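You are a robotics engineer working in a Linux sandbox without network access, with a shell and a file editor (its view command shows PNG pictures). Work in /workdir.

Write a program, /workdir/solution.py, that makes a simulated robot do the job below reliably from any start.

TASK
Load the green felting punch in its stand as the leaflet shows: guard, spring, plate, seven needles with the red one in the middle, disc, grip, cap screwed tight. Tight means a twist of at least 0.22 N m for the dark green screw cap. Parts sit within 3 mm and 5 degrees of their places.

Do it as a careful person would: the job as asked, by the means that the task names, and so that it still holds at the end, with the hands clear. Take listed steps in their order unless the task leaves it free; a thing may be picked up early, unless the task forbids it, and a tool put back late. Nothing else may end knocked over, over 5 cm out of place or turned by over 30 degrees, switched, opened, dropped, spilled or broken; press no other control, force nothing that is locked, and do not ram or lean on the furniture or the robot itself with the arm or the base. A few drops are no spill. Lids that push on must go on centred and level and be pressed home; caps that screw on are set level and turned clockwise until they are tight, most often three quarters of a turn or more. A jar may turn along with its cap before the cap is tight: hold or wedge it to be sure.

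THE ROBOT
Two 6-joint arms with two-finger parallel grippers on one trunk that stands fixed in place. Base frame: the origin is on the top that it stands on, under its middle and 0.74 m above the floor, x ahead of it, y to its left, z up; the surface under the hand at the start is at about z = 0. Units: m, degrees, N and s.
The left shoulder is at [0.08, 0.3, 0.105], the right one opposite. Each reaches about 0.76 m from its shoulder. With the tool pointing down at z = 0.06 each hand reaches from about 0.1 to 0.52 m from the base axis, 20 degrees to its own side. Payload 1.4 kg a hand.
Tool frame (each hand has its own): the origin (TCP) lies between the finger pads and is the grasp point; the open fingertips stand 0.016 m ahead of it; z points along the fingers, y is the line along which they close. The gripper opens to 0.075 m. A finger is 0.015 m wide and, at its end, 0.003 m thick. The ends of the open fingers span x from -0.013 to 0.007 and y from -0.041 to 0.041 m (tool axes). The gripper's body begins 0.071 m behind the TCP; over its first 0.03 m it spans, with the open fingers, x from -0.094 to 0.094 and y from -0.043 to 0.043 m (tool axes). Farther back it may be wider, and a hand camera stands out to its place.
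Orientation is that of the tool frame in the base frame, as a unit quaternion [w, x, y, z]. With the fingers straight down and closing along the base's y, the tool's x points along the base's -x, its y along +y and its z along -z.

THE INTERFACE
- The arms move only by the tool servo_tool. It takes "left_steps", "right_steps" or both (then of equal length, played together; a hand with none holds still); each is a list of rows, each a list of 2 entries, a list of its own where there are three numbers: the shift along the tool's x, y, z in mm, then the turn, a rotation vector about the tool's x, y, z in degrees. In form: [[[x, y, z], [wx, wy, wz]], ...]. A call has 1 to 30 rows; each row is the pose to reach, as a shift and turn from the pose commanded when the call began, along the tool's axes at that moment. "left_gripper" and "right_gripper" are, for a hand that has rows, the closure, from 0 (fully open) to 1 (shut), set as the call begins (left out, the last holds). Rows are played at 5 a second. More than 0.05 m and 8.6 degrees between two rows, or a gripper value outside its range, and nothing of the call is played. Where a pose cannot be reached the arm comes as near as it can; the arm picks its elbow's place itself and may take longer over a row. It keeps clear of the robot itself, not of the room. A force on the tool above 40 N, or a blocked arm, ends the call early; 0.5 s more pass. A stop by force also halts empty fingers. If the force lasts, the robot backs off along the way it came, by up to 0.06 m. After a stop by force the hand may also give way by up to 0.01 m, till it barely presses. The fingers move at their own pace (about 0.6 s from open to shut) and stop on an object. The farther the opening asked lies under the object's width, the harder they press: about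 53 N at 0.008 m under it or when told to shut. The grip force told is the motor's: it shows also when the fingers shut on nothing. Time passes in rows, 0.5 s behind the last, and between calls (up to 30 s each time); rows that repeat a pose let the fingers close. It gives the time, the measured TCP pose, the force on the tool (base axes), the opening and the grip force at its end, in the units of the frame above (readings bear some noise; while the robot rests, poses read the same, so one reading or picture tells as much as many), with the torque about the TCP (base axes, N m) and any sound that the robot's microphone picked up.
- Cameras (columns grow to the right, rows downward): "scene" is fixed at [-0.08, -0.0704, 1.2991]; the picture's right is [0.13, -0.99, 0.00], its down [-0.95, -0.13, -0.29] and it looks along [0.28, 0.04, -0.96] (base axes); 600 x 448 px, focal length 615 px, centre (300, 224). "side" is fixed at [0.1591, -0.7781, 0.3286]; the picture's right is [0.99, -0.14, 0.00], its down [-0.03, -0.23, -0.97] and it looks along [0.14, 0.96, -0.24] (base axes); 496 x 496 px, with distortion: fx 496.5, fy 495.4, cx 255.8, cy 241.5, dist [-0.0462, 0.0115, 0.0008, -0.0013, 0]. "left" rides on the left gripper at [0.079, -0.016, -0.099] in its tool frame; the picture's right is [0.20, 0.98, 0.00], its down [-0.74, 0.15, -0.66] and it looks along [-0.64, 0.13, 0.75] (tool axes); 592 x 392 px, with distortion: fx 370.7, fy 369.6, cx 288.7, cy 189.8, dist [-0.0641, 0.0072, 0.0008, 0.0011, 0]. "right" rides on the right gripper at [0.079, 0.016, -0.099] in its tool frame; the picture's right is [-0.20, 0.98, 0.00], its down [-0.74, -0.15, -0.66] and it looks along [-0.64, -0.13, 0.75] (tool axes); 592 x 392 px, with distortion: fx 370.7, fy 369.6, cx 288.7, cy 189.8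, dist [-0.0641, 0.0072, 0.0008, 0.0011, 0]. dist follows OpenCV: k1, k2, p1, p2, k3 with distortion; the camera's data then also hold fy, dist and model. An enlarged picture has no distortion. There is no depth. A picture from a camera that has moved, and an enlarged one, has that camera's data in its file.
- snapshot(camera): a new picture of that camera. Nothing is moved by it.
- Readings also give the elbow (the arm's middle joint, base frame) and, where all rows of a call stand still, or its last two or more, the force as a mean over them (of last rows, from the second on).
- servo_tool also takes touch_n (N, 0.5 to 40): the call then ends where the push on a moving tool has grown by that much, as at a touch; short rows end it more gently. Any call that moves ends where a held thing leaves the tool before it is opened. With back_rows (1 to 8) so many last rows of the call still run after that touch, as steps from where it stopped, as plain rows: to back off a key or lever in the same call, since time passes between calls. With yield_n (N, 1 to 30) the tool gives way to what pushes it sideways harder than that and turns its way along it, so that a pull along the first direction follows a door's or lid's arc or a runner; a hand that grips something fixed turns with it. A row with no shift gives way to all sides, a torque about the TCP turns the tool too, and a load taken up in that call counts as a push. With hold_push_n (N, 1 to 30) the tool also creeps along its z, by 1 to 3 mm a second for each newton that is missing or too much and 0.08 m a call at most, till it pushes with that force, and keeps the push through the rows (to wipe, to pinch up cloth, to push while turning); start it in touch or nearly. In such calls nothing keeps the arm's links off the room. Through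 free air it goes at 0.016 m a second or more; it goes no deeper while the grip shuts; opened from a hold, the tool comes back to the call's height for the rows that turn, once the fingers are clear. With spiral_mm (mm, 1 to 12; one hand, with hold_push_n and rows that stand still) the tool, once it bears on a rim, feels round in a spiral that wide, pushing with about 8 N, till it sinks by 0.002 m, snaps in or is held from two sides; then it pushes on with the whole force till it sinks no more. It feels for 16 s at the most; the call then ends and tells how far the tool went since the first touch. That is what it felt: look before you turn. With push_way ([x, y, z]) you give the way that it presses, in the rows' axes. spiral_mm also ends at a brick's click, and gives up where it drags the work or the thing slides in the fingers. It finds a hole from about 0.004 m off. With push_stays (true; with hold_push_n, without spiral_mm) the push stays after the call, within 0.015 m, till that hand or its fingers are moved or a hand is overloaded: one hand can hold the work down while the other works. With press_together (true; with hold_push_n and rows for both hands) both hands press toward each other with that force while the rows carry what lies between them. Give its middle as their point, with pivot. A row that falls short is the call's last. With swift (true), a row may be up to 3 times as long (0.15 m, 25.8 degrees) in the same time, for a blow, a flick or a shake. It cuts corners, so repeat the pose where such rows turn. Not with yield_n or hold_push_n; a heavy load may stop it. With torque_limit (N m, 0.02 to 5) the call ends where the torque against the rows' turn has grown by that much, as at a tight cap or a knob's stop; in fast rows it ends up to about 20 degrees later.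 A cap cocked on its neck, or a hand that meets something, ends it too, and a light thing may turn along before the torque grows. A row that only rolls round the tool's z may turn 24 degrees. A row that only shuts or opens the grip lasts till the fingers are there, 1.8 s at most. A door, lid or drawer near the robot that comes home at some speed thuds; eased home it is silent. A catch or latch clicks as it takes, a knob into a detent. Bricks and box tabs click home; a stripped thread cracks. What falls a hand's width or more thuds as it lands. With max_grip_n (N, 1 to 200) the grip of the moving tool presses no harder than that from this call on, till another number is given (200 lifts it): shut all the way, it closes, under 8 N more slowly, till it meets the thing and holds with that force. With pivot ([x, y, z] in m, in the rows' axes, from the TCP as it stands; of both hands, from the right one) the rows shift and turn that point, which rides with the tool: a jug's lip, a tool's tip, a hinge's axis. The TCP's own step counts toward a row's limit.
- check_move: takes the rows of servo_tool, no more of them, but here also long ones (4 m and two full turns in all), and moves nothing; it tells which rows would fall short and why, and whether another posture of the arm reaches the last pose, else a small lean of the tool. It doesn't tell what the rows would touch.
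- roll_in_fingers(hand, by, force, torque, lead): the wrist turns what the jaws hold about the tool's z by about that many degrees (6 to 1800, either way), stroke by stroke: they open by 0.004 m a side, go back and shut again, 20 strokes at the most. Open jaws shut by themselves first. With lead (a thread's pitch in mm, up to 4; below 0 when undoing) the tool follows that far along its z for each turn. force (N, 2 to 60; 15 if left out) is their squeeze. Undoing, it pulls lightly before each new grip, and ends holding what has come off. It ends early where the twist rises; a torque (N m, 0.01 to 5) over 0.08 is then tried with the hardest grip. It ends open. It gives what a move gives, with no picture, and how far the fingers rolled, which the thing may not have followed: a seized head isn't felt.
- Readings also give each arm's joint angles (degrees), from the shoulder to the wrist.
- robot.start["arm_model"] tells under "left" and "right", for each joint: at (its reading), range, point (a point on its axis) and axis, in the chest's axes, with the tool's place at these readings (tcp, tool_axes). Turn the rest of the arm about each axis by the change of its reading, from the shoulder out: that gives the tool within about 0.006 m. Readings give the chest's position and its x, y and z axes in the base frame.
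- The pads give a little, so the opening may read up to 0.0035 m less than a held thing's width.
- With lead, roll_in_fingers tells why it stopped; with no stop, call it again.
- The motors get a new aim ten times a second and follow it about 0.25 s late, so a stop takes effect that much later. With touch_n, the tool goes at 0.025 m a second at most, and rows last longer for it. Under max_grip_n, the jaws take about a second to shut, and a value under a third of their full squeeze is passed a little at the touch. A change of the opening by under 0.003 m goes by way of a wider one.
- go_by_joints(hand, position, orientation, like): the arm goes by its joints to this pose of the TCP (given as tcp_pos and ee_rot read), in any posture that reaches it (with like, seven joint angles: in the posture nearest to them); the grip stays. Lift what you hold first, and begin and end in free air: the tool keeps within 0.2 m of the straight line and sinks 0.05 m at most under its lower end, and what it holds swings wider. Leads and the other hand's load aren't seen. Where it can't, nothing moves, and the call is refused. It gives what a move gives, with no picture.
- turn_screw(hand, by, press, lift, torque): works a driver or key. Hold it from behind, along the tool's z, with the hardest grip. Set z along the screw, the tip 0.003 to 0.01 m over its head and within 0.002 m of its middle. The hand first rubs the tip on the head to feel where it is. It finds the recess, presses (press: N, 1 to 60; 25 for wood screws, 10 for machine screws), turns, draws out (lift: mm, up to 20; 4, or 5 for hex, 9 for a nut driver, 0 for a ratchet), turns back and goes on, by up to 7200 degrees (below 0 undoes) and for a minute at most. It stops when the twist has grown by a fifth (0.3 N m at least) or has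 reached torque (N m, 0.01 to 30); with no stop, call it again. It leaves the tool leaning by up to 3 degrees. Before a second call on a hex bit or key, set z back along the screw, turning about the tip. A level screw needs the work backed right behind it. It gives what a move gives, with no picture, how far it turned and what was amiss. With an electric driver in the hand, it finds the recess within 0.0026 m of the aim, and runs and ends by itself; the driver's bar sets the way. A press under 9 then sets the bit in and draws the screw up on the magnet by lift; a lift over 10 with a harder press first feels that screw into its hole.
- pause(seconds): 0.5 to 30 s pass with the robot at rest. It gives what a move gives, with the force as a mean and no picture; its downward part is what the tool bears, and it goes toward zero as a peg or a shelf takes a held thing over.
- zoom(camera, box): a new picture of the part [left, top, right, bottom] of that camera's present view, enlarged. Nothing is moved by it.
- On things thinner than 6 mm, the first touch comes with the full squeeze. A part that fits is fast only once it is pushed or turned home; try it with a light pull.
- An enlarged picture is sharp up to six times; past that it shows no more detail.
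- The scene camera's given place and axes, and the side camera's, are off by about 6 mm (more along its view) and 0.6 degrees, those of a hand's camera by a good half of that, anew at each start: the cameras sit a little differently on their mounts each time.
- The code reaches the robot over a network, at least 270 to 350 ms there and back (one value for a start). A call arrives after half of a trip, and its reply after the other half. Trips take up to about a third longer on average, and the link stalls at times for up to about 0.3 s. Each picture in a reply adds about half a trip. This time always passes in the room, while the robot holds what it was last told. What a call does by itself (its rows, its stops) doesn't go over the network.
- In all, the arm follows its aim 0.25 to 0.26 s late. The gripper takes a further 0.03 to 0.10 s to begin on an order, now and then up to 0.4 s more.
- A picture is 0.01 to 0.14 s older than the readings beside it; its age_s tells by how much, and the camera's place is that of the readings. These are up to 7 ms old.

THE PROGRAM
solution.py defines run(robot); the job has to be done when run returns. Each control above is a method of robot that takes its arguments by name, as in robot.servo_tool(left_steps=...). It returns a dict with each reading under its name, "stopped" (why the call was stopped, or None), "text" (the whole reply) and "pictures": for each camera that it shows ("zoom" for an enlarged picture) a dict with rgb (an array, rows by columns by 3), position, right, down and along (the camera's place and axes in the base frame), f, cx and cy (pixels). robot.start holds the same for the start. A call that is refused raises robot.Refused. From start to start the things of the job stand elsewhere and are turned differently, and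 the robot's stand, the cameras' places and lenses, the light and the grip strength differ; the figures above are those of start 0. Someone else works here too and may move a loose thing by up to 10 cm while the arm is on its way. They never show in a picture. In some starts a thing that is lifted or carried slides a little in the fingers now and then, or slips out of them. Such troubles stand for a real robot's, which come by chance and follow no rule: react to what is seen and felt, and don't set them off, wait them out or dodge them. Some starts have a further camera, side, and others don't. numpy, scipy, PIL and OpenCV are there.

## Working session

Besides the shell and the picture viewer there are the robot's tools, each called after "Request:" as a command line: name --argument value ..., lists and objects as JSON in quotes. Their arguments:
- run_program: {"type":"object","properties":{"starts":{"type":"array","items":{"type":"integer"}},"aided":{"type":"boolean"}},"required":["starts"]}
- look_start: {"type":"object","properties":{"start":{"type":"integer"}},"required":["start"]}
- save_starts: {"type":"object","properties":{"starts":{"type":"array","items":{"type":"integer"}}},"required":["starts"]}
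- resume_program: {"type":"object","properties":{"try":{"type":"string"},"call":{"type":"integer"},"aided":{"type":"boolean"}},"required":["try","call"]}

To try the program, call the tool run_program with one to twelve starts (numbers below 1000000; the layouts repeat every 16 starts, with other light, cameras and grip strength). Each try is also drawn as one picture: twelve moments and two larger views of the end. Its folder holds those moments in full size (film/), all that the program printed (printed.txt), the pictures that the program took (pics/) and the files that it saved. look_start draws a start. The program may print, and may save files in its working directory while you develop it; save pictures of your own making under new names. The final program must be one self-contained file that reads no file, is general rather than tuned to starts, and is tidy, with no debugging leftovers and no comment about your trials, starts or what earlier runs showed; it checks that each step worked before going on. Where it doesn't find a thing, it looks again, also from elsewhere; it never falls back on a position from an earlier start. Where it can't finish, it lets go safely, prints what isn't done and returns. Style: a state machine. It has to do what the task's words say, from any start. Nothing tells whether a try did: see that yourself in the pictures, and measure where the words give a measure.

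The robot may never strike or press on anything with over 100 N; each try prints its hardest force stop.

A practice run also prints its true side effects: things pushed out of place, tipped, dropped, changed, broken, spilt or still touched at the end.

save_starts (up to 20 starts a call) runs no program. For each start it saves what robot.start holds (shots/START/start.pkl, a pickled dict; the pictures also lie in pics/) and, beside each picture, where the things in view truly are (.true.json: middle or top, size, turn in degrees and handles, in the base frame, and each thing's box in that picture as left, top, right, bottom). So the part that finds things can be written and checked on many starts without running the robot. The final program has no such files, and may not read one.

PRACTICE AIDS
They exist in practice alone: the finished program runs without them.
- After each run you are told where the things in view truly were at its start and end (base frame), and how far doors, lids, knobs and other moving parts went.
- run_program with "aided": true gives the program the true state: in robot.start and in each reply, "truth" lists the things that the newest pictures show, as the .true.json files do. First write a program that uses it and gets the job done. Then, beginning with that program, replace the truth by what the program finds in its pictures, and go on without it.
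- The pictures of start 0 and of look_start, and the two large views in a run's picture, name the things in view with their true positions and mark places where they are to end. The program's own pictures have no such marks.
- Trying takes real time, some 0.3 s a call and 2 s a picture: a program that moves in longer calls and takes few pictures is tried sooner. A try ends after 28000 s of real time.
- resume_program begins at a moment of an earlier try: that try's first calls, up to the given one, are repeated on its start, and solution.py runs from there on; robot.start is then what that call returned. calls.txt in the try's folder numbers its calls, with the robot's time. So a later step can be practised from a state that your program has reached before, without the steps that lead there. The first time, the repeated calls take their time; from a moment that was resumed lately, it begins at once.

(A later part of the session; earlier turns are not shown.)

Request:
run_program --starts '[11,12,13,14,15,19]' --aided true

```text
start 11: the program ran to its end; ended at 384 s after 248 calls; force stops 0; side effects: none; picture: runs/013_start11/film.png
truly, at the start (base frame, m): clear guard tube middle [0.1, -0.047, 0.018], turned -145.0 degrees; guard spring middle [0.225, 0.115, 0.012], turned -113.0 degrees; white needle plate middle [0.196, 0.28, 0.013], turned 77.0 degrees; black pressure disc middle [0.308, -0.24, 0.007], turned -166.0 degrees; orange grip ring middle [0.35, -0.139, 0.01], turned 70.0 degrees; dark green screw cap middle [0.146, -0.22, 0.022], turned 93.0 degrees; folded teal t-shirt middle [0.293, -0.424, 0.03], turned -89.0 degrees; folded teal t-shirt middle [0.299, -0.419, 0.01], turned -91.0 degrees; beech needle rack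 middle [0.343, 0.118, 0.023], turned -77.0 degrees; mended teal t-shirt middle [0.549, -0.417, 0.033], its own corners (two of the hem, then the upper outer ends) [[0.451, -0.443, 0.002], [0.542, -0.455, 0.002], [0.622, -0.484, 0.003], [0.508, -0.348, 0.003]], the middle of its top edge [0.651, -0.383, 0.009], 22% lying open; green punch barrel middle [0.265, -0.08, 0.07], turned -90.0 degrees; punch leaflet middle [0.561, 0.023, 0.133], turned -95.0 degrees
truly, at the end (base frame, m): clear guard tube middle [0.1, -0.047, 0.018], turned -145.0 degrees; guard spring middle [0.225, 0.115, 0.012], turned -113.0 degrees; white needle plate middle [0.196, 0.28, 0.013], turned 77.0 degrees; black pressure disc middle [0.308, -0.24, 0.007], turned -166.0 degrees; orange grip ring middle [0.35, -0.139, 0.01], turned 70.0 degrees; dark green screw cap middle [0.265, -0.08, 0.105], turned 90.0 degrees; folded teal t-shirt middle [0.293, -0.424, 0.03], turned -89.0 degrees; folded teal t-shirt middle [0.299, -0.419, 0.01], turned -91.0 degrees; mended teal t-shirt middle [0.549, -0.417, 0.033], its own corners (two of the hem, then the upper outer ends) [[0.451, -0.443, 0.002], [0.542, -0.455, 0.002], [0.622, -0.484, 0.003], [0.508, -0.348, 0.003]], the middle of its top edge [0.651, -0.383, 0.009], 22% lying open; green punch barrel middle [0.265, -0.08, 0.07], turned -92.0 degrees; beech needle rack middle [0.343, 0.118, 0.023], turned -77.0 degrees

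start 12: the program ran to its end; ended at 324 s after 228 calls; force stops 0; side effects: none; picture: runs/013_start12/film.png
truly, at the start (base frame, m): clear guard tube middle [0.133, 0.03, 0.018], turned -136.0 degrees; guard spring middle [0.218, 0.035, 0.012], turned -109.0 degrees; white needle plate middle [0.222, 0.232, 0.013], turned 106.0 degrees; black pressure disc middle [0.262, -0.237, 0.007], turned 169.0 degrees; orange grip ring middle [0.135, -0.069, 0.01], turned -108.0 degrees; dark green screw cap middle [0.179, -0.156, 0.022], turned -77.0 degrees; beech needle rack middle [0.327, 0.147, 0.023], turned -91.0 degrees; folded teal t-shirt middle [0.293, -0.424, 0.03], turned -89.0 degrees; folded teal t-shirt middle [0.299, -0.419, 0.01], turned -91.0 degrees; mended teal t-shirt middle [0.549, -0.417, 0.033], its own corners (two of the hem, then the upper outer ends) [[0.451, -0.443, 0.002], [0.542, -0.455, 0.002], [0.622, -0.484, 0.003], [0.508, -0.348, 0.003]], the middle of its top edge [0.651, -0.383, 0.009], 22% lying open; green punch barrel middle [0.265, -0.08, 0.07], turned -90.0 degrees; punch leaflet middle [0.539, 0.01, 0.133], turned -111.0 degrees
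truly, at the end (base frame, m): clear guard tube middle [0.133, 0.03, 0.018], turned -136.0 degrees; guard spring middle [0.218, 0.035, 0.012], turned -109.0 degrees; white needle plate middle [0.222, 0.232, 0.013], turned 106.0 degrees; black pressure disc middle [0.262, -0.237, 0.007], turned 169.0 degrees; orange grip ring middle [0.135, -0.069, 0.01], turned -108.0 degrees; dark green screw cap middle [0.265, -0.08, 0.105], turned -30.0 degrees; folded teal t-shirt middle [0.293, -0.424, 0.03], turned -89.0 degrees; folded teal t-shirt middle [0.299, -0.419, 0.01], turned -91.0 degrees; mended teal t-shirt middle [0.549, -0.417, 0.033], its own corners (two of the hem, then the upper outer ends) [[0.451, -0.443, 0.002], [0.542, -0.455, 0.002], [0.622, -0.484, 0.003], [0.508, -0.348, 0.003]], the middle of its top edge [0.651, -0.383, 0.009], 22% lying open; beech needle rack middle [0.327, 0.147, 0.023], turned -91.0 degrees; green punch barrel middle [0.265, -0.08, 0.07], turned -92.0 degrees

start 13: the program crashed; ended at 19 s after 20 calls; force stops 0; side effects: none; picture: runs/013_start13/film.png
truly, at the start (base frame, m): clear guard tube middle [0.236, 0.228, 0.018], turned 90.0 degrees; guard spring middle [0.213, 0.16, 0.012], turned -118.0 degrees; white needle plate middle [0.004, 0.114, 0.013], turned -178.0 degrees; red topped needle middle [0.334, 0.071, 0.047], turned 1.0 degrees; yellow topped needle middle [0.334, 0.041, 0.047], turned 1.0 degrees; yellow topped needle middle [0.335, 0.011, 0.047], turned 1.0 degrees; yellow topped needle middle [0.332, 0.191, 0.047], turned 1.0 degrees; yellow topped needle middle [0.333, 0.161, 0.047], turned 1.0 degrees; yellow topped needle middle [0.333, 0.131, 0.047], turned 1.0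 degrees; yellow topped needle middle [0.333, 0.101, 0.047], turned 1.0 degrees; black pressure disc middle [0.079, -0.075, 0.007], turned 102.0 degrees; orange grip ring middle [0.207, -0.154, 0.01], turned -76.0 degrees; dark green screw cap middle [0.316, -0.192, 0.022], turned -158.0 degrees; mended teal t-shirt middle [0.499, -0.367, 0.033], its own corners (two of the hem, then the upper outer ends) [[0.401, -0.393, 0.002], [0.492, -0.405, 0.002], [0.572, -0.434, 0.003], [0.458, -0.298, 0.003]], the middle of its top edge [0.601, -0.333, 0.009], 22% lying open; punch leaflet middle [0.502, 0.105, 0.133], turned -88.0 degrees; beech needle rack middle [0.331, 0.101, 0.023], turned -89.0 degrees
truly, at the end (base frame, m): clear guard tube middle [0.236, 0.228, 0.018], turned 90.0 degrees; guard spring middle [0.213, 0.16, 0.012], turned -118.0 degrees; white needle plate middle [0.004, 0.114, 0.013], turned -178.0 degrees; red topped needle middle [0.334, 0.071, 0.047], turned 1.0 degrees; yellow topped needle middle [0.334, 0.041, 0.047], turned 1.0 degrees; yellow topped needle middle [0.335, 0.011, 0.047], turned 1.0 degrees; yellow topped needle middle [0.332, 0.191, 0.047], turned 1.0 degrees; yellow topped needle middle [0.333, 0.161, 0.047], turned 1.0 degrees; yellow topped needle middle [0.333, 0.131, 0.047], turned 1.0 degrees; yellow topped needle middle [0.333, 0.101, 0.047], turned 1.0 degrees; black pressure disc middle [0.079, -0.075, 0.007], turned 102.0 degrees; orange grip ring middle [0.207, -0.154, 0.01], turned -76.0 degrees; dark green screw cap middle [0.316, -0.192, 0.022], turned -158.0 degrees; folded teal t-shirt middle [0.243, -0.374, 0.03], turned -89.0 degrees; folded teal t-shirt middle [0.249, -0.369, 0.01], turned -91.0 degrees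; mended teal t-shirt middle [0.499, -0.367, 0.033], its own corners (two of the hem, then the upper outer ends) [[0.401, -0.393, 0.002], [0.492, -0.405, 0.002], [0.572, -0.434, 0.003], [0.458, -0.298, 0.003]], the middle of its top edge [0.601, -0.333, 0.009], 22% lying open
Traceback (most recent call last):
  File "solution.py", line 1530, in run
    try: _run(Recorder(robot))
         ~~~~^^^^^^^^^^^^^^^^^
  File "solution.py", line 1458, in run
    job.state = getattr(job, job.state)()
                ~~~~~~~~~~~~~~~~~~~~~~~^^
  File "solution.py", line 1081, in calibrate
    rig, barrel = self.rig, self.places["barrel"]
                            ~~~~~~~~~~~^^^^^^^^^^
KeyError: 'barrel'

start 14: the program ran to its end; ended at 251 s after 196 calls; force stops 0; side effects: gp cap is still touched; picture: runs/013_start14/film.png
truly, at the start (base frame, m): clear guard tube middle [0.125, -0.159, 0.018], turned -71.0 degrees; guard spring middle [0.165, 0.071, 0.012], turned -88.0 degrees; white needle plate middle [0.106, 0.087, 0.013], turned -65.0 degrees; yellow topped needle middle [0.324, 0.06, 0.047], turned -7.0 degrees; black pressure disc middle [0.347, -0.195, 0.007], turned -6.0 degrees; orange grip ring middle [0.208, -0.185, 0.01], turned 58.0 degrees; dark green screw cap middle [0.144, -0.056, 0.022], turned 112.0 degrees; folded teal t-shirt middle [0.293, -0.424, 0.03], turned -89.0 degrees; folded teal t-shirt middle [0.299, -0.419, 0.01], turned -91.0 degrees; mended teal t-shirt middle [0.549, -0.417, 0.033], its own corners (two of the hem, then the upper outer ends) [[0.451, -0.443, 0.002], [0.542, -0.455, 0.002], [0.622, -0.484, 0.003], [0.508, -0.348, 0.003]], the middle of its top edge [0.651, -0.383, 0.009], 22% lying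 open; beech needle rack middle [0.329, 0.12, 0.023], turned -97.0 degrees; punch leaflet middle [0.49, 0.072, 0.133], turned -91.0 degrees; green punch barrel middle [0.265, -0.08, 0.07], turned -90.0 degrees
truly, at the end (base frame, m): clear guard tube middle [0.125, -0.159, 0.018], turned -71.0 degrees; guard spring middle [0.165, 0.071, 0.012], turned -88.0 degrees; white needle plate middle [0.106, 0.087, 0.013], turned -65.0 degrees; red topped needle middle [0.327, 0.09, 0.047], turned -7.0 degrees; yellow topped needle middle [0.324, 0.06, 0.047], turned -7.0 degrees; yellow topped needle middle [0.343, 0.209, 0.047], turned -7.0 degrees; yellow topped needle middle [0.339, 0.179, 0.047], turned -7.0 degrees; yellow topped needle middle [0.335, 0.15, 0.047], turned -7.0 degrees; yellow topped needle middle [0.331, 0.12, 0.047], turned -7.0 degrees; black pressure disc middle [0.347, -0.195, 0.007], turned -6.0 degrees; orange grip ring middle [0.208, -0.185, 0.01], turned 58.0 degrees; dark green screw cap middle [0.267, -0.076, 0.123], turned 90.0 degrees; green punch barrel middle [0.265, -0.08, 0.07], turned -90.0 degrees; beech needle rack middle [0.329, 0.12, 0.023], turned -97.0 degrees; punch leaflet middle [0.49, 0.072, 0.133], turned -91.0 degrees; folded teal t-shirt middle [0.293, -0.424, 0.03], turned -89.0 degrees
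insert the cap does not go in

start 15: the program ran to its end; ended at 321 s after 212 calls; force stops 0; side effects: none; picture: runs/013_start15/film.png
truly, at the start (base frame, m): clear guard tube middle [0.232, 0.155, 0.018], turned 91.0 degrees; guard spring middle [0.241, 0.059, 0.012], turned -105.0 degrees; white needle plate middle [0.301, 0.255, 0.013], turned 123.0 degrees; black pressure disc middle [0.141, -0.16, 0.007], turned 1.0 degrees; orange grip ring middle [0.376, -0.166, 0.01], turned 60.0 degrees; dark green screw cap middle [0.162, -0.067, 0.022], turned 57.0 degrees; folded teal t-shirt middle [0.293, -0.424, 0.03], turned -89.0 degrees; folded teal t-shirt middle [0.299, -0.419, 0.01], turned -91.0 degrees; mended teal t-shirt middle [0.549, -0.417, 0.033], its own corners (two of the hem, then the upper outer ends) [[0.451, -0.443, 0.002], [0.542, -0.455, 0.002], [0.622, -0.484, 0.003], [0.508, -0.348, 0.003]], the middle of its top edge [0.651, -0.383, 0.009], 22% lying open; beech needle rack middle [0.362, 0.088, 0.023], turned -73.0 degrees; green punch barrel middle [0.265, -0.08, 0.07], turned -90.0 degrees; punch leaflet middle [0.54, -0.068, 0.133], turned -88.0 degrees
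truly, at the end (base frame, m): clear guard tube middle [0.232, 0.155, 0.018], turned 91.0 degrees; guard spring middle [0.241, 0.059, 0.012], turned -105.0 degrees; white needle plate middle [0.301, 0.255, 0.013], turned 123.0 degrees; black pressure disc middle [0.141, -0.16, 0.007], turned 1.0 degrees; orange grip ring middle [0.376, -0.166, 0.01], turned 60.0 degrees; dark green screw cap middle [0.265, -0.08, 0.105], turned 63.0 degrees; folded teal t-shirt middle [0.293, -0.424, 0.03], turned -89.0 degrees; folded teal t-shirt middle [0.299, -0.419, 0.01], turned -91.0 degrees; mended teal t-shirt middle [0.549, -0.417, 0.033], its own corners (two of the hem, then the upper outer ends) [[0.451, -0.443, 0.002], [0.542, -0.455, 0.002], [0.622, -0.484, 0.003], [0.508, -0.348, 0.003]], the middle of its top edge [0.651, -0.383, 0.009], 22% lying open; green punch barrel middle [0.265, -0.08, 0.07], turned -92.0 degrees; beech needle rack middle [0.362, 0.088, 0.023], turned -73.0 degrees

start 19: the program ran to its end; ended at 385 s after 258 calls; force stops 0; side effects: none; picture: runs/013_start19/film.png
truly, at the start (base frame, m): clear guard tube middle [0.194, 0.193, 0.018], turned -83.0 degrees; guard spring middle [0.188, 0.114, 0.012], turned -128.0 degrees; white needle plate middle [0.253, 0.206, 0.013], turned -9.0 degrees; yellow topped needle middle [0.338, 0.22, 0.047], turned -2.0 degrees; black pressure disc middle [0.259, -0.19, 0.007], turned 130.0 degrees; orange grip ring middle [0.119, -0.12, 0.01], turned -69.0 degrees; dark green screw cap middle [0.197, 0.014, 0.022], turned 94.0 degrees; beech needle rack middle [0.333, 0.13, 0.023], turned -92.0 degrees; punch leaflet middle [0.509, 0.111, 0.133], turned -85.0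 degrees; folded teal t-shirt middle [0.293, -0.424, 0.03], turned -89.0 degrees; folded teal t-shirt middle [0.299, -0.419, 0.01], turned -91.0 degrees; mended teal t-shirt middle [0.549, -0.417, 0.033], its own corners (two of the hem, then the upper outer ends) [[0.451, -0.443, 0.002], [0.542, -0.455, 0.002], [0.622, -0.484, 0.003], [0.508, -0.348, 0.003]], the middle of its top edge [0.651, -0.383, 0.009], 22% lying open; green punch barrel middle [0.265, -0.08, 0.07], turned -90.0 degrees
truly, at the end (base frame, m): clear guard tube middle [0.194, 0.193, 0.018], turned -83.0 degrees; guard spring middle [0.188, 0.114, 0.012], turned -128.0 degrees; white needle plate middle [0.253, 0.206, 0.013], turned -9.0 degrees; yellow topped needle middle [0.338, 0.22, 0.047], turned -2.0 degrees; black pressure disc middle [0.259, -0.19, 0.007], turned 130.0 degrees; orange grip ring middle [0.119, -0.12, 0.01], turned -69.0 degrees; dark green screw cap middle [0.265, -0.08, 0.105], turned 117.0 degrees; folded teal t-shirt middle [0.293, -0.424, 0.03], turned -89.0 degrees; folded teal t-shirt middle [0.299, -0.419, 0.01], turned -91.0 degrees; mended teal t-shirt middle [0.549, -0.417, 0.033], its own corners (two of the hem, then the upper outer ends) [[0.451, -0.443, 0.002], [0.542, -0.455, 0.002], [0.622, -0.484, 0.003], [0.508, -0.348, 0.003]], the middle of its top edge [0.651, -0.383, 0.009], 22% lying open; beech needle rack middle [0.333, 0.13, 0.023], turned -92.0 degrees; green punch barrel middle [0.265, -0.08, 0.07], turned -92.0 degrees; punch leaflet middle [0.509, 0.111, 0.133], turned -85.0 degrees
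```

```bash
cd /workdir; for s in 11 19; do sed -n '/strokes/,$p' runs/013_start$s/notes.txt | grep -v "trim\|register" | sed 's/TRUE.*z\[/z[/; s/  */ /g; s/\[ /[/g' | awk '/turned/{ if (++k%5==0 || k>15) print; next} /\] cap/{ if (++m%2==0) print; next} {print}' | cut -c1-150; done; grep -v "trim\|register" runs/013_start14/notes.txt | sed -n '/STATE pick/,$p' | cut -c1-180
```

```text
[133] strokes right 5 97.02 -2.98 {'force': 12, 'press': 1.5, 'rows': 5, 'opt': {}}
[151] turned 99.4 at [-0.88 -0.34 -0.66] lead [-0.47 -0.91 0.72 0.52 0.52 1.09] F [4.3 4.7 2.3] M [0.05 -0.02 0.1 ] 8.3
[154] cap [1.82 -0.63 88.15] 2.23 9.92 [0.68 0.53] z[0.088, 0.132] [(-35.0, 0), (-92.0, 0)]
[165] turned 99.5 at [-0.89 0.05 -1.91] lead [-0.44 -1.25 0.72 0.45 0.68 1. ] F [3.7 4.9 2.7] M [-0.06 0.05 0.11] 15.4
[168] cap [2.02 -0.38 87.62] 3.3 -1.83 [0.68 0.48] z[0.087, 0.131] [(-137.0, 0), (-92.0, 0)]
[178] turned 99.4 at [-0.24 -0.05 -2.86] lead [-0.31 -1.28 0.54 0.75 0.77 1.24] F [4.1 5.8 1.1] M [0.12 0.03 0.1 ] 14.8
[181] cap [2.33 -0.31 86.41] 2.02 -8.66 [0.76 0.33] z[0.087, 0.131] [(126.0, 0), (-90.0, 0)]
[188] turned 19.4 at [0.37 -0.07 0.15] lead [-0.49 0.99 -0.78 -0.9 0.26 1.1 ] F [-4. -4.1 0.6] M [-0.02 0.07 0.11] 8.8
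[189] turned 39.5 at [-0.09 0.01 -0.21] lead [-0.42 0.86 -0.68 -1.05 0.52 1. ] F [-6.2 -3.1 -0.1] M [-0.05 -0.02 0.1 ] 8.8
[190] turned 59.3 at [-0.59 -0.08 -0.56] lead [-0.46 0.9 0.83 0.39 0.6 1.16] F [0.8 2.2 4.7] M [0.07 -0.03 0.15] 8.9
[191] turned 79.5 at [-1.12 0.02 -0.24] lead [-0.49 -0.88 0.65 0.5 0.64 0.94] F [4.2 5.2 3.2] M [-0.02 0.02 0.12] 9.1
[192] turned 99.6 at [-1.53 -0. -0.25] lead [-0.37 -0.77 0.55 0.53 0.93 0.95] F [3.2 5.2 3.2] M [-0.04 -0.02 0.14] 8.7
[195] cap [2.15 -0.53 85.9 ] 3.33 6.25 [0.61 0.46] z[0.086, 0.13] [(29.0, 0), (-92.0, 0)]
[202] turned 19.5 at [-0.24 -0.39 -0.71] lead [-0.5 0.82 -0.8 -1.04 0.31 0.95] F [-4.6 -4.9 0.2] M [0.04 0.01 0.09] 14.4
[203] turned 39.5 at [-0.33 -0.53 -0.85] lead [-0.37 0.89 -0.86 -1. 0.56 1.06] F [-5.2 -4.5 0. ] M [0.03 0.02 0.11] 13.8
[204] turned 59.5 at [-1.1 -0.67 -1.22] lead [-0.52 0.91 0.65 0.37 0.43 1. ] F [-0.6 0. 2.2] M [0.06 0.01 0.08] 15.0
[205] turned 79.7 at [-1.06 -0.92 -0.96] lead [-0.36 -0.89 0.48 0.51 0.61 0.94] F [2.9 2.8 0.8] M [0.1 0. 0.15] 14.4
[206] turned 99.4 at [-1.25 0.04 -1.26] lead [-0.45 -1.27 0.89 0.23 0.76 1.1 ] F [3.7 4. 2.4] M [0.07 -0.05 0.09] 14.9
[209] cap [2.06 -0.65 85.17] 3.26 -4.3 [0.68 0.54] z[0.085, 0.129] [(-72.0, 0), (-92.0, 0)]
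[216] turned 19.7 at [-0.24 -0.97 -0.95] lead [-0.38 1.12 -1.19 -0.72 0.39 0.9 ] F [-5.5 -4.4 -0.1] M [0.03 0.04 0.09] 15.7
[217] turned 39.7 at [-0.41 -0.68 -1.12] lead [-0.28 0.85 -0.88 -1.02 0.71 0.99] F [-5.6 -4.5 0.3] M [0.02 0.08 0.14] 15.5
[218] turned 59.3 at [-1.51 -0.13 -1.31] lead [-0.52 0.86 0.67 0.38 0.69 1.1 ] F [-1.5 -0.2 2.7] M [0.06 -0.03 0.11] 15.6
[219] turned 79.3 at [-1.23 0.06 -1.31] lead [-0.32 -1.26 0.8 0.31 1.08 1.33] F [3.5 4.4 3.6] M [0.07 0.02 0.13] 15.7
[220] turned 99.4 at [-1.77 0.56 -1.46] lead [-0.41 -0.99 0.51 0.63 1.09 1.13] F [5.2 5.3 3. ] M [0.1 0.04 0.14] 14.9
[223] cap [2.23 -0.43 84.02] 2.45 -10.03 [0.71 0.39] z[0.084, 0.128] [(-168.0, 0), (-92.0, 0)]
[231] turned 19.5 at [-0.25 -0.1 -0.66] lead [-0.32 1.03 -1. -0.77 0.74 1.09] F [-4.6 -4. -0.4] M [-0.01 0.09 0.1 ] 8.1
[232] turned 39.7 at [-0.32 0.43 -0.82] lead [-0.35 0.7 -0.62 -1.08 0.81 0.92] F [-4.6 -2.7 -0.3] M [0. 0.13 0.1 ] 8.4
[233] turned 59.5 at [-1.13 0.47 -0.65] lead [-0.56 -1.02 0.67 0.56 0.64 0.94] F [2.3 3.7 -0.6] M [0.09 0.01 0.1 ] 7.9
[234] turned 79.5 at [-1.28 1.28 -1.29] lead [-0.67 -1.04 0.59 0.72 0.62 0.76] F [4.3 5.5 1.8] M [0.1 0.07 0.12] 7.8
[235] turned 99.4 at [-1.19 2.01 -1.3 ] lead [-0.66 -1.2 0.82 0.63 0.83 0.89] F [4.5 5.4 2. ] M [0.08 0.08 0.1 ] 7.6
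[238] cap [2.17 -0.53 83.31] 3.33 0.05 [0.73 0.43] z[0.083, 0.127] [(90.0, 0), (-92.0, 0)]
[242] STATE clear t 370.2
[248] real 536.7 cpu 15.92
[145] strokes right 15 97.02 -2.98 {'force': 40, 'press': 3, 'rows': 5, 'opt': {}}
[162] turned 99.4 at [-1.12 1.19 -0.89] lead [0.17 1.07 -0.6 0.33 0.85 1.02] F [-4.3 -4.7 0.8] M [0.04 0.05 0.1 ] 32.2
[165] cap [0.22 -0.24 88.36] 0.43 -6.63 [0.55 0.71] z[0.088, 0.132] [(-7.0, 0), (-92.0, 0)]
[176] turned 99.0 at [-2.4 -0.54 0.84] lead [0.34 1.36 -0.51 -0.2 1.14 1.5 ] F [-2.7 -5.5 0. ] M [0.02 0.06 0.12] 36.7
[179] cap [0.16 -0.22 87.45] 0.34 6.71 [0.74 0.77] z[0.087, 0.131] [(-106.0, 0), (-92.0, 0)]
[190] turned 99.4 at [-0.79 0.18 -1.19] lead [0.35 1.18 -0.79 0.47 0.89 1.2 ] F [-3.3 -5.2 0.2] M [0.14 0.05 0.15] 32.2
[193] cap [0.7 -0.27 86.62] 0.02 0.37 [0.63 0.57] z[0.087, 0.131] [(157.0, 0), (-92.0, 0)]
[199] turned 19.4 at [-0.4 0.59 -1.32] lead [0.29 -0.58 0.69 -0.54 0.77 1.07] F [4.3 2.1 2. ] M [0.01 0.1 0.15] 36.7
[200] turned 39.5 at [-0.3 0.12 -1.58] lead [0.3 -0.6 0.7 -0.6 0.66 1.07] F [4.7 3.5 2.9] M [0.01 0.11 0.1 ] 36.7
[201] turned 59.4 at [-0.31 -0.03 -1.87] lead [0.34 0.89 0.94 0.42 0.74 1.19] F [0.1 -1. 4.7] M [0.08 0.05 0.13] 36.2
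[202] turned 79.6 at [-0.09 0.5 -1.71] lead [0.28 0.89 -0.66 0.44 0.64 0.94] F [-2.8 -4.2 -0.6] M [0.1 0. 0.09] 36.9
[203] turned 99.3 at [-0.31 0.13 -1.9 ] lead [0.41 0.9 -0.67 0.41 0.9 1.36] F [-1.8 -3.1 -1. ] M [0.07 0.04 0.1 ] 36.7
[206] cap [0.38 -0.08 86.14] 0.39 -9.21 [0.57 0.56] z[0.086, 0.13] [(58.0, 0), (-92.0, 0)]
[212] turned 19.6 at [-0.06 0.45 -1.68] lead [0.37 -0.82 0.89 -0.73 0.79 1. ] F [5.2 3.3 3.2] M [0.02 0.1 0.12] 32.5
[213] turned 39.4 at [-0.07 0.37 -1.83] lead [0.38 -0.84 0.93 -0.78 0.85 1.14] F [5.1 3.8 2.7] M [0. 0.1 0.13] 32.3
[214] turned 59.2 at [-0.07 0.36 -2.03] lead [0.39 0.78 1.02 0.51 0.91 1.33] F [2.4 0.5 5.2] M [0.08 0.07 0.12] 33.2
[215] turned 79.4 at [-0.19 0.44 -2.14] lead [0.37 1.03 -0.93 0.82 0.85 1.13] F [-3.4 -5.1 -0.7] M [0.07 0.04 0.08] 32.6
[216] turned 99.4 at [-0.38 0.2 -2.24] lead [0.31 1.19 -1.08 0.94 0.72 1.19] F [-3.2 -4.6 0.2] M [0.09 0.05 0.12] 32.5
[219] cap [0.28 0.06 85.75] 0.3 3.58 [0.54 0.5 ] z[0.085, 0.129] [(-42.0, 0), (-92.0, 0)]
[227] turned 19.6 at [0.26 0.47 -1.02] lead [0.17 -0.9 1.13 -0.91 0.31 0.84] F [4.5 3. 4.4] M [0. 0.09 0.14] 36.6
[228] turned 39.4 at [0.18 -0.16 -0.82] lead [0.35 -0.75 1.06 -0.95 0.6 1.23] F [4.4 2.6 3.3] M [-0.05 0.08 0.13] 36.6
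[229] turned 59.5 at [-0.09 -0.62 -1.21] lead [0.43 1.09 0.87 0.48 0.7 1.17] F [0.7 -0.2 4.3] M [0.04 0.01 0.14] 36.7
[230] turned 79.6 at [-0.44 -0.37 -1.26] lead [0.27 1.1 -0.82 0.47 0.48 0.94] F [-2.7 -5.3 -0.1] M [0.03 0.06 0.09] 36.3
[231] turned 99.5 at [-0.14 -0.59 -1.36] lead [0.45 1. -0.67 0.36 0.73 1.18] F [-2.7 -4.7 -0.7] M [0.05 0.03 0.1 ] 36.5
[234] cap [0.44 0.19 84.84] 0.35 -8.91 [0.53 0.65] z[0.084, 0.128] [(-145.0, 0), (-92.0, 0)]
[241] turned 19.4 at [-0.39 0.3 -0.82] lead [0.28 -0.75 1. -0.93 0.68 1.08] F [3.7 3.3 3.1] M [-0.02 0.08 0.1 ] 32.6
[242] turned 39.4 at [-0.73 0.13 -0.99] lead [0.24 -0.53 0.77 -0.74 0.66 1.1 ] F [4. 2. 2.8] M [-0.01 0.07 0.11] 32.3
[243] turned 59.4 at [-0.51 -0.04 -1.28] lead [0.32 0.93 1.03 0.39 0.74 1.16] F [1.2 -1.4 3.3] M [0.06 0.04 0.09] 32.8
[244] turned 79.4 at [-0.67 0.47 -1.31] lead [0.34 1.02 -0.74 0.51 0.91 1.08] F [-3.4 -4.8 0.1] M [0.04 0.03 0.1 ] 32.6
[245] turned 99.4 at [-0.76 0.76 -1.61] lead [0.2 0.87 -0.58 0.39 0.71 1.04] F [-2.5 -6.1 0. ] M [0.07 0.04 0.11] 32.5
[248] cap [-0.53 -0.24 82.77] 3.59 4.57 [0.55 0.49] z[0.083, 0.127] [(117.0, 0), (-92.0, 0)]
[252] STATE clear t 370.4
[258] real 560.72 cpu 16.68
[66] STATE pick cap t 88.1
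[66] grasp plan cap 0.03 right (70, 20)
[72] seen cap [-1.07  1.27  1.93] 0.57 0.73
[74] at grasp [-0.4   0.12 -0.2 ]
[75] gripped 47.6
[76] STATE carry cap t 107.2
[81] REFUSED go_by_joints it found no way there; nothing moved
[83] REFUSED go_by_joints it found no way there; nothing moved
[85] REFUSED go_by_joints it found no way there; nothing moved
[85] STATE insert cap t 122.3
[87] measure cap foot [ -3.12  -1.54 139.35] tilt [ 0.61 -0.48] change [-1.13 -0.82  0.31] [0.68 0.72] TRUE [-3. -1.] t0 z[0.14, 0.184]
[97] measure cap foot [  3.34   3.62 120.3 ] tilt [-0.76 -0.5 ] change [ 0.   -0.04 -0.03] [0.7  0.68] TRUE [3. 4.] t1 z[0.12, 0.165]
[106] measure cap foot [  2.94   3.29 122.14] tilt [-1.   -0.76] change [ 0.03  0.04 -0.  ] [0.67 0.74] TRUE [2. 3.] t2 z[0.122, 0.167]
[115] measure cap foot [  3.03   3.38 122.21] tilt [-1.03 -0.54] change [ 0.05 -0.   -0.05] [0.66 0.72] TRUE [2. 4.] t2 z[0.122, 0.167]
[124] measure cap foot [  2.2    3.08 121.55] tilt [-0.84 -0.6 ] change [-0.07 -0.05  0.08] [0.66 0.72] TRUE [1. 3.] t1 z[0.121, 0.166]
[125] lowered [  6.98   8.72 110.15] [2.  2.5 2.5]
[127] measure cap foot [  7.04   8.61 109.99] tilt [-0.88 -1.03] change [-0.31 -0.19 -0.2 ] [0.58 0.7 ] TRUE [6. 8.] t3 z[0.109, 0.156]
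[136] measure cap foot [  2.41   2.28 110.98] tilt [-0.94 -0.64] change [0.71 0.38 0.07] [0.56 0.67] TRUE [2. 3.] t2 z[0.11, 0.157]
[145] measure cap foot [  1.36   2.44 111.53] tilt [-0.72 -0.67] change [-0.69 -0.35  0.13] [0.64 0.69] TRUE [1. 2.] t2 z[0.111, 0.157]
[154] measure cap foot [  3.21   3.67 112.23] tilt [-1.28 -0.7 ] change [ 0.05 -0.04  0.01] [0.65 0.68] TRUE [2. 4.] t2 z[0.111, 0.158]
[163] measure cap foot [  3.66   3.57 112.63] tilt [-1.93 -0.93] change [ 0.22  0.17 -0.08] [0.72 0.68] TRUE [3. 4.] t2 z[0.112, 0.158]
[164] lowered [  8.81   9.74 100.32] [1.9 2.2 1.5]
[166] measure cap foot [  9.17   9.9  100.34] tilt [-3.07 -2.02] change [-0.06 -0.05 -0.06] [0.7  0.72] TRUE [8. 9.] t4 z[0.098, 0.146]
[175] measure cap foot [  2.27   4.03 100.77] tilt [-1.62 -1.17] change [-0.12 -0.11  0.2 ] [0.66 0.72] TRUE [1. 4.] t2 z[0.099, 0.146]
[184] measure cap foot [  3.24   3.5  100.71] tilt [-1.82 -0.92] change [ 0.07  0.07 -0.09] [0.69 0.74] TRUE [2. 3.] t2 z[0.099, 0.146]
[193] measure cap foot [  3.36   4.02 101.19] tilt [-1.9  -0.97] change [-0.02 -0.07  0.08] [0.68 0.77] TRUE [2. 4.] t2 z[0.1, 0.147]
[193] TROUBLE insert the cap does not go in
[193] real 400.93 cpu 9.9
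```

```bash
cd /workdir && ls && wc -l src/*.py && cat mk.sh && cat src/kin.py
```

```text
O.pkl
S.pkl
__pycache__
a1.py
a10.py
a11.py
a12.py
a13.py
a14.py
a15.py
a16.py
a17.py
a18.py
a19.py
a2.py
a3.py
a4.py
a5.py
a6.py
a7.py
a8.py
a9.py
dims.py
ed.py
exp
fake.py
lib.py
mk.sh
mont.py
old
pics
runs
shots
solution.py
src
start0
t1.py
t10.py
t11.py
t2.py
t3.py
t4.py
t5.py
t6.py
t7.py
t8.py
t9.py
tm.py
v
  349 src/arm.py
   62 src/dev.py
  493 src/job.py
  155 src/kin.py
    7 src/scene.py
   97 src/shapes.py
  362 src/vis.py
 1525 total
#!/bin/bash
cat src/kin.py src/vis.py src/shapes.py src/arm.py src/scene.py src/job.py "$@" src/dev.py > solution.py && python3 -m py_compile solution.py
import contextlib
import functools
import itertools
from dataclasses import dataclass

import cv2
import numpy as np
from scipy.optimize import least_squares
from scipy.spatial.distance import cdist
from scipy.spatial.transform import Rotation

UP = np.array([0.0, 0.0, 1.0])


def unit(v):
    v = np.asarray(v, float)
    return v / np.linalg.norm(v, axis=-1, keepdims=True)


def rot(vector):
    return Rotation.from_rotvec(vector).as_matrix()


def rotvec(matrix):
    return Rotation.from_matrix(matrix).as_rotvec()


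def pose(axes, origin):
    T = np.eye(4)
    T[:3, :3], T[:3, 3] = axes, origin
    return T


def inv(T):
    return pose(T[:3, :3].T, -T[:3, :3].T @ T[:3, 3])


def apply(T, points):
    return np.asarray(points, float) @ T[:3, :3].T + T[:3, 3]


def shifted(T, shift):
    return pose(T[:3, :3], T[:3, 3] + shift)


def raised(T, height):
    return shifted(T, UP * height)


def upright(point, yaw=0.0):
    return pose(rot(UP * np.radians(yaw)), point)


def bearing(vector):
    return np.degrees(np.arctan2(vector[1], vector[0]))


def wrap(angle, period=360.0):
    return (angle + period / 2) % period - period / 2


def tilt_of(T):
    return np.degrees(np.arccos(np.clip(T[2, 2], -1, 1)))


def levelled(T):
    """The axes of a pose after the shortest turn that stands it upright."""
    return Rotation.align_vectors([UP], [T[:3, 2]])[0].as_matrix() @ T[:3, :3]


def apart(A, B):
    """Distance (mm) and angle (degrees) between two poses."""
    return np.linalg.norm(A[:3, 3] - B[:3, 3]), np.degrees(np.linalg.norm(rotvec(A[:3, :3].T @ B[:3, :3])))


def camera_pose(picture):
    axes = np.array([picture["right"], picture["down"], picture["along"]]).T
    return pose(Rotation.from_matrix(axes).as_matrix(), np.array(picture["position"]) * 1000)


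class Kinematics:
    """Forward and inverse kinematics of one arm (mm, degrees), built from the arm model."""

    JOINTS = [0, 1, 3, 4, 5, 6]
    STRAIGHT = np.array([0.0, 0.0, 90.0, 0.0, 90.0, 0.0])
    STRETCHED = 32.0

    def __init__(self, model, chest):
        self.range = np.array(model["range"])[self.JOINTS]
        self.range[2, 0] = self.STRETCHED
        self.zero = np.array(model["at"])[self.JOINTS]
        self.points = (np.array(model["point"])[self.JOINTS] + chest) * 1000
        self.axes = unit(np.array(model["axis"])[self.JOINTS])
        axes = Rotation.from_matrix(np.array(model["tool_axes"]).T).as_matrix()
        self.tool = pose(axes, (np.array(model["tcp"]) + chest) * 1000)
        links = self.links(self.STRAIGHT)
        self.points = np.array([apply(T, p) for T, p in zip(links, self.points)])
        self.axes = np.round([T[:3, :3] @ a for T, a in zip(links, self.axes)])
        self.tool = links[-1] @ self.tool
        self.tool[:3, :3] = np.round(self.tool[:3, :3])
        self.zero = self.STRAIGHT
        self.base = self.points[0, :2].copy()
        self.points[:, 1] = self.tool[1, 3] = self.base[1]
        self.points[2, 0] = self.points[1, 0]
        self.points[5, 2] = self.points[4, 2] = self.points[3, 2]

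    def links(self, q):
        T, out = np.eye(4), []
        turns = rot(self.axes * np.radians(np.asarray(q) - self.zero)[:, None])
        for R, p in zip(turns, self.points):
            T = T @ pose(R, p - R @ p)
            out.append(T)
        return out

    def forward(self, q):
        return self.links(q)[-1] @ self.tool

    def jacobian(self, q, point=None):
        """Motion of a point (mm) and turn of the tool (radians) per radian of each joint."""
        links = self.links(q)
        point = (links[-1] @ self.tool)[:3, 3] if point is None else point
        axes = np.array([T[:3, :3] @ a for T, a in zip(links, self.axes)])
        points = np.array([apply(T, p) for T, p in zip(links, self.points)])
        return np.vstack([np.cross(axes, point - points).T, axes.T])

    def inverse(self, T):
        """Joint angles for a tool pose; beyond the arm's length they lie outside the range."""
        shoulder, elbow, wrist, palm = self.points[1:5]
        whole = T @ inv(self.tool)
        centre = apply(whole, palm)
        swing = np.arctan2(centre[1] - self.base[1], centre[0] - self.base[0])
        R = rot(UP * -swing) @ whole[:3, :3]
        pitch = np.arctan2(-R[2, 0], R[0, 0])
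        yaw = np.arcsin(np.clip(R[1, 0], -1, 1))
        roll = np.arctan2(-R[1, 2], R[1, 1])
        last = palm[0] - wrist[0]
        out = np.linalg.norm(centre[:2] - self.base) - (shoulder[0] - self.base[0]) - last * np.cos(pitch)
        rise = centre[2] - shoulder[2] + last * np.sin(pitch)
        upper, fore = np.linalg.norm(elbow - shoulder), np.linalg.norm(wrist - elbow)
        cosine = np.clip((out**2 + rise**2 - upper**2 - fore**2) / (2 * upper * fore), -1, 1)
        bend = np.arccos(cosine)
        lean = np.arctan2(out, rise) - np.arctan2(fore * np.sin(bend), upper + fore * cosine)
        fold = bend - np.arctan2(wrist[0] - elbow[0], wrist[2] - elbow[2])
        angles = np.degrees([swing, lean, fold, pitch - lean - fold, yaw, roll])
        return self.zero + angles * self.axes.sum(axis=1)

    def margin(self, q):
        """Degrees left to the nearest joint stop."""
        return float(np.minimum(q - self.range[:, 0], self.range[:, 1] - q).min())


@functools.cache
def hand_axes(heading, lean):
    """Tool axes with level jaws: the fingers lean from straight down toward a compass heading."""
    return rot(UP * np.radians(heading)) @ rot([0, np.pi - np.radians(lean), 0])
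```

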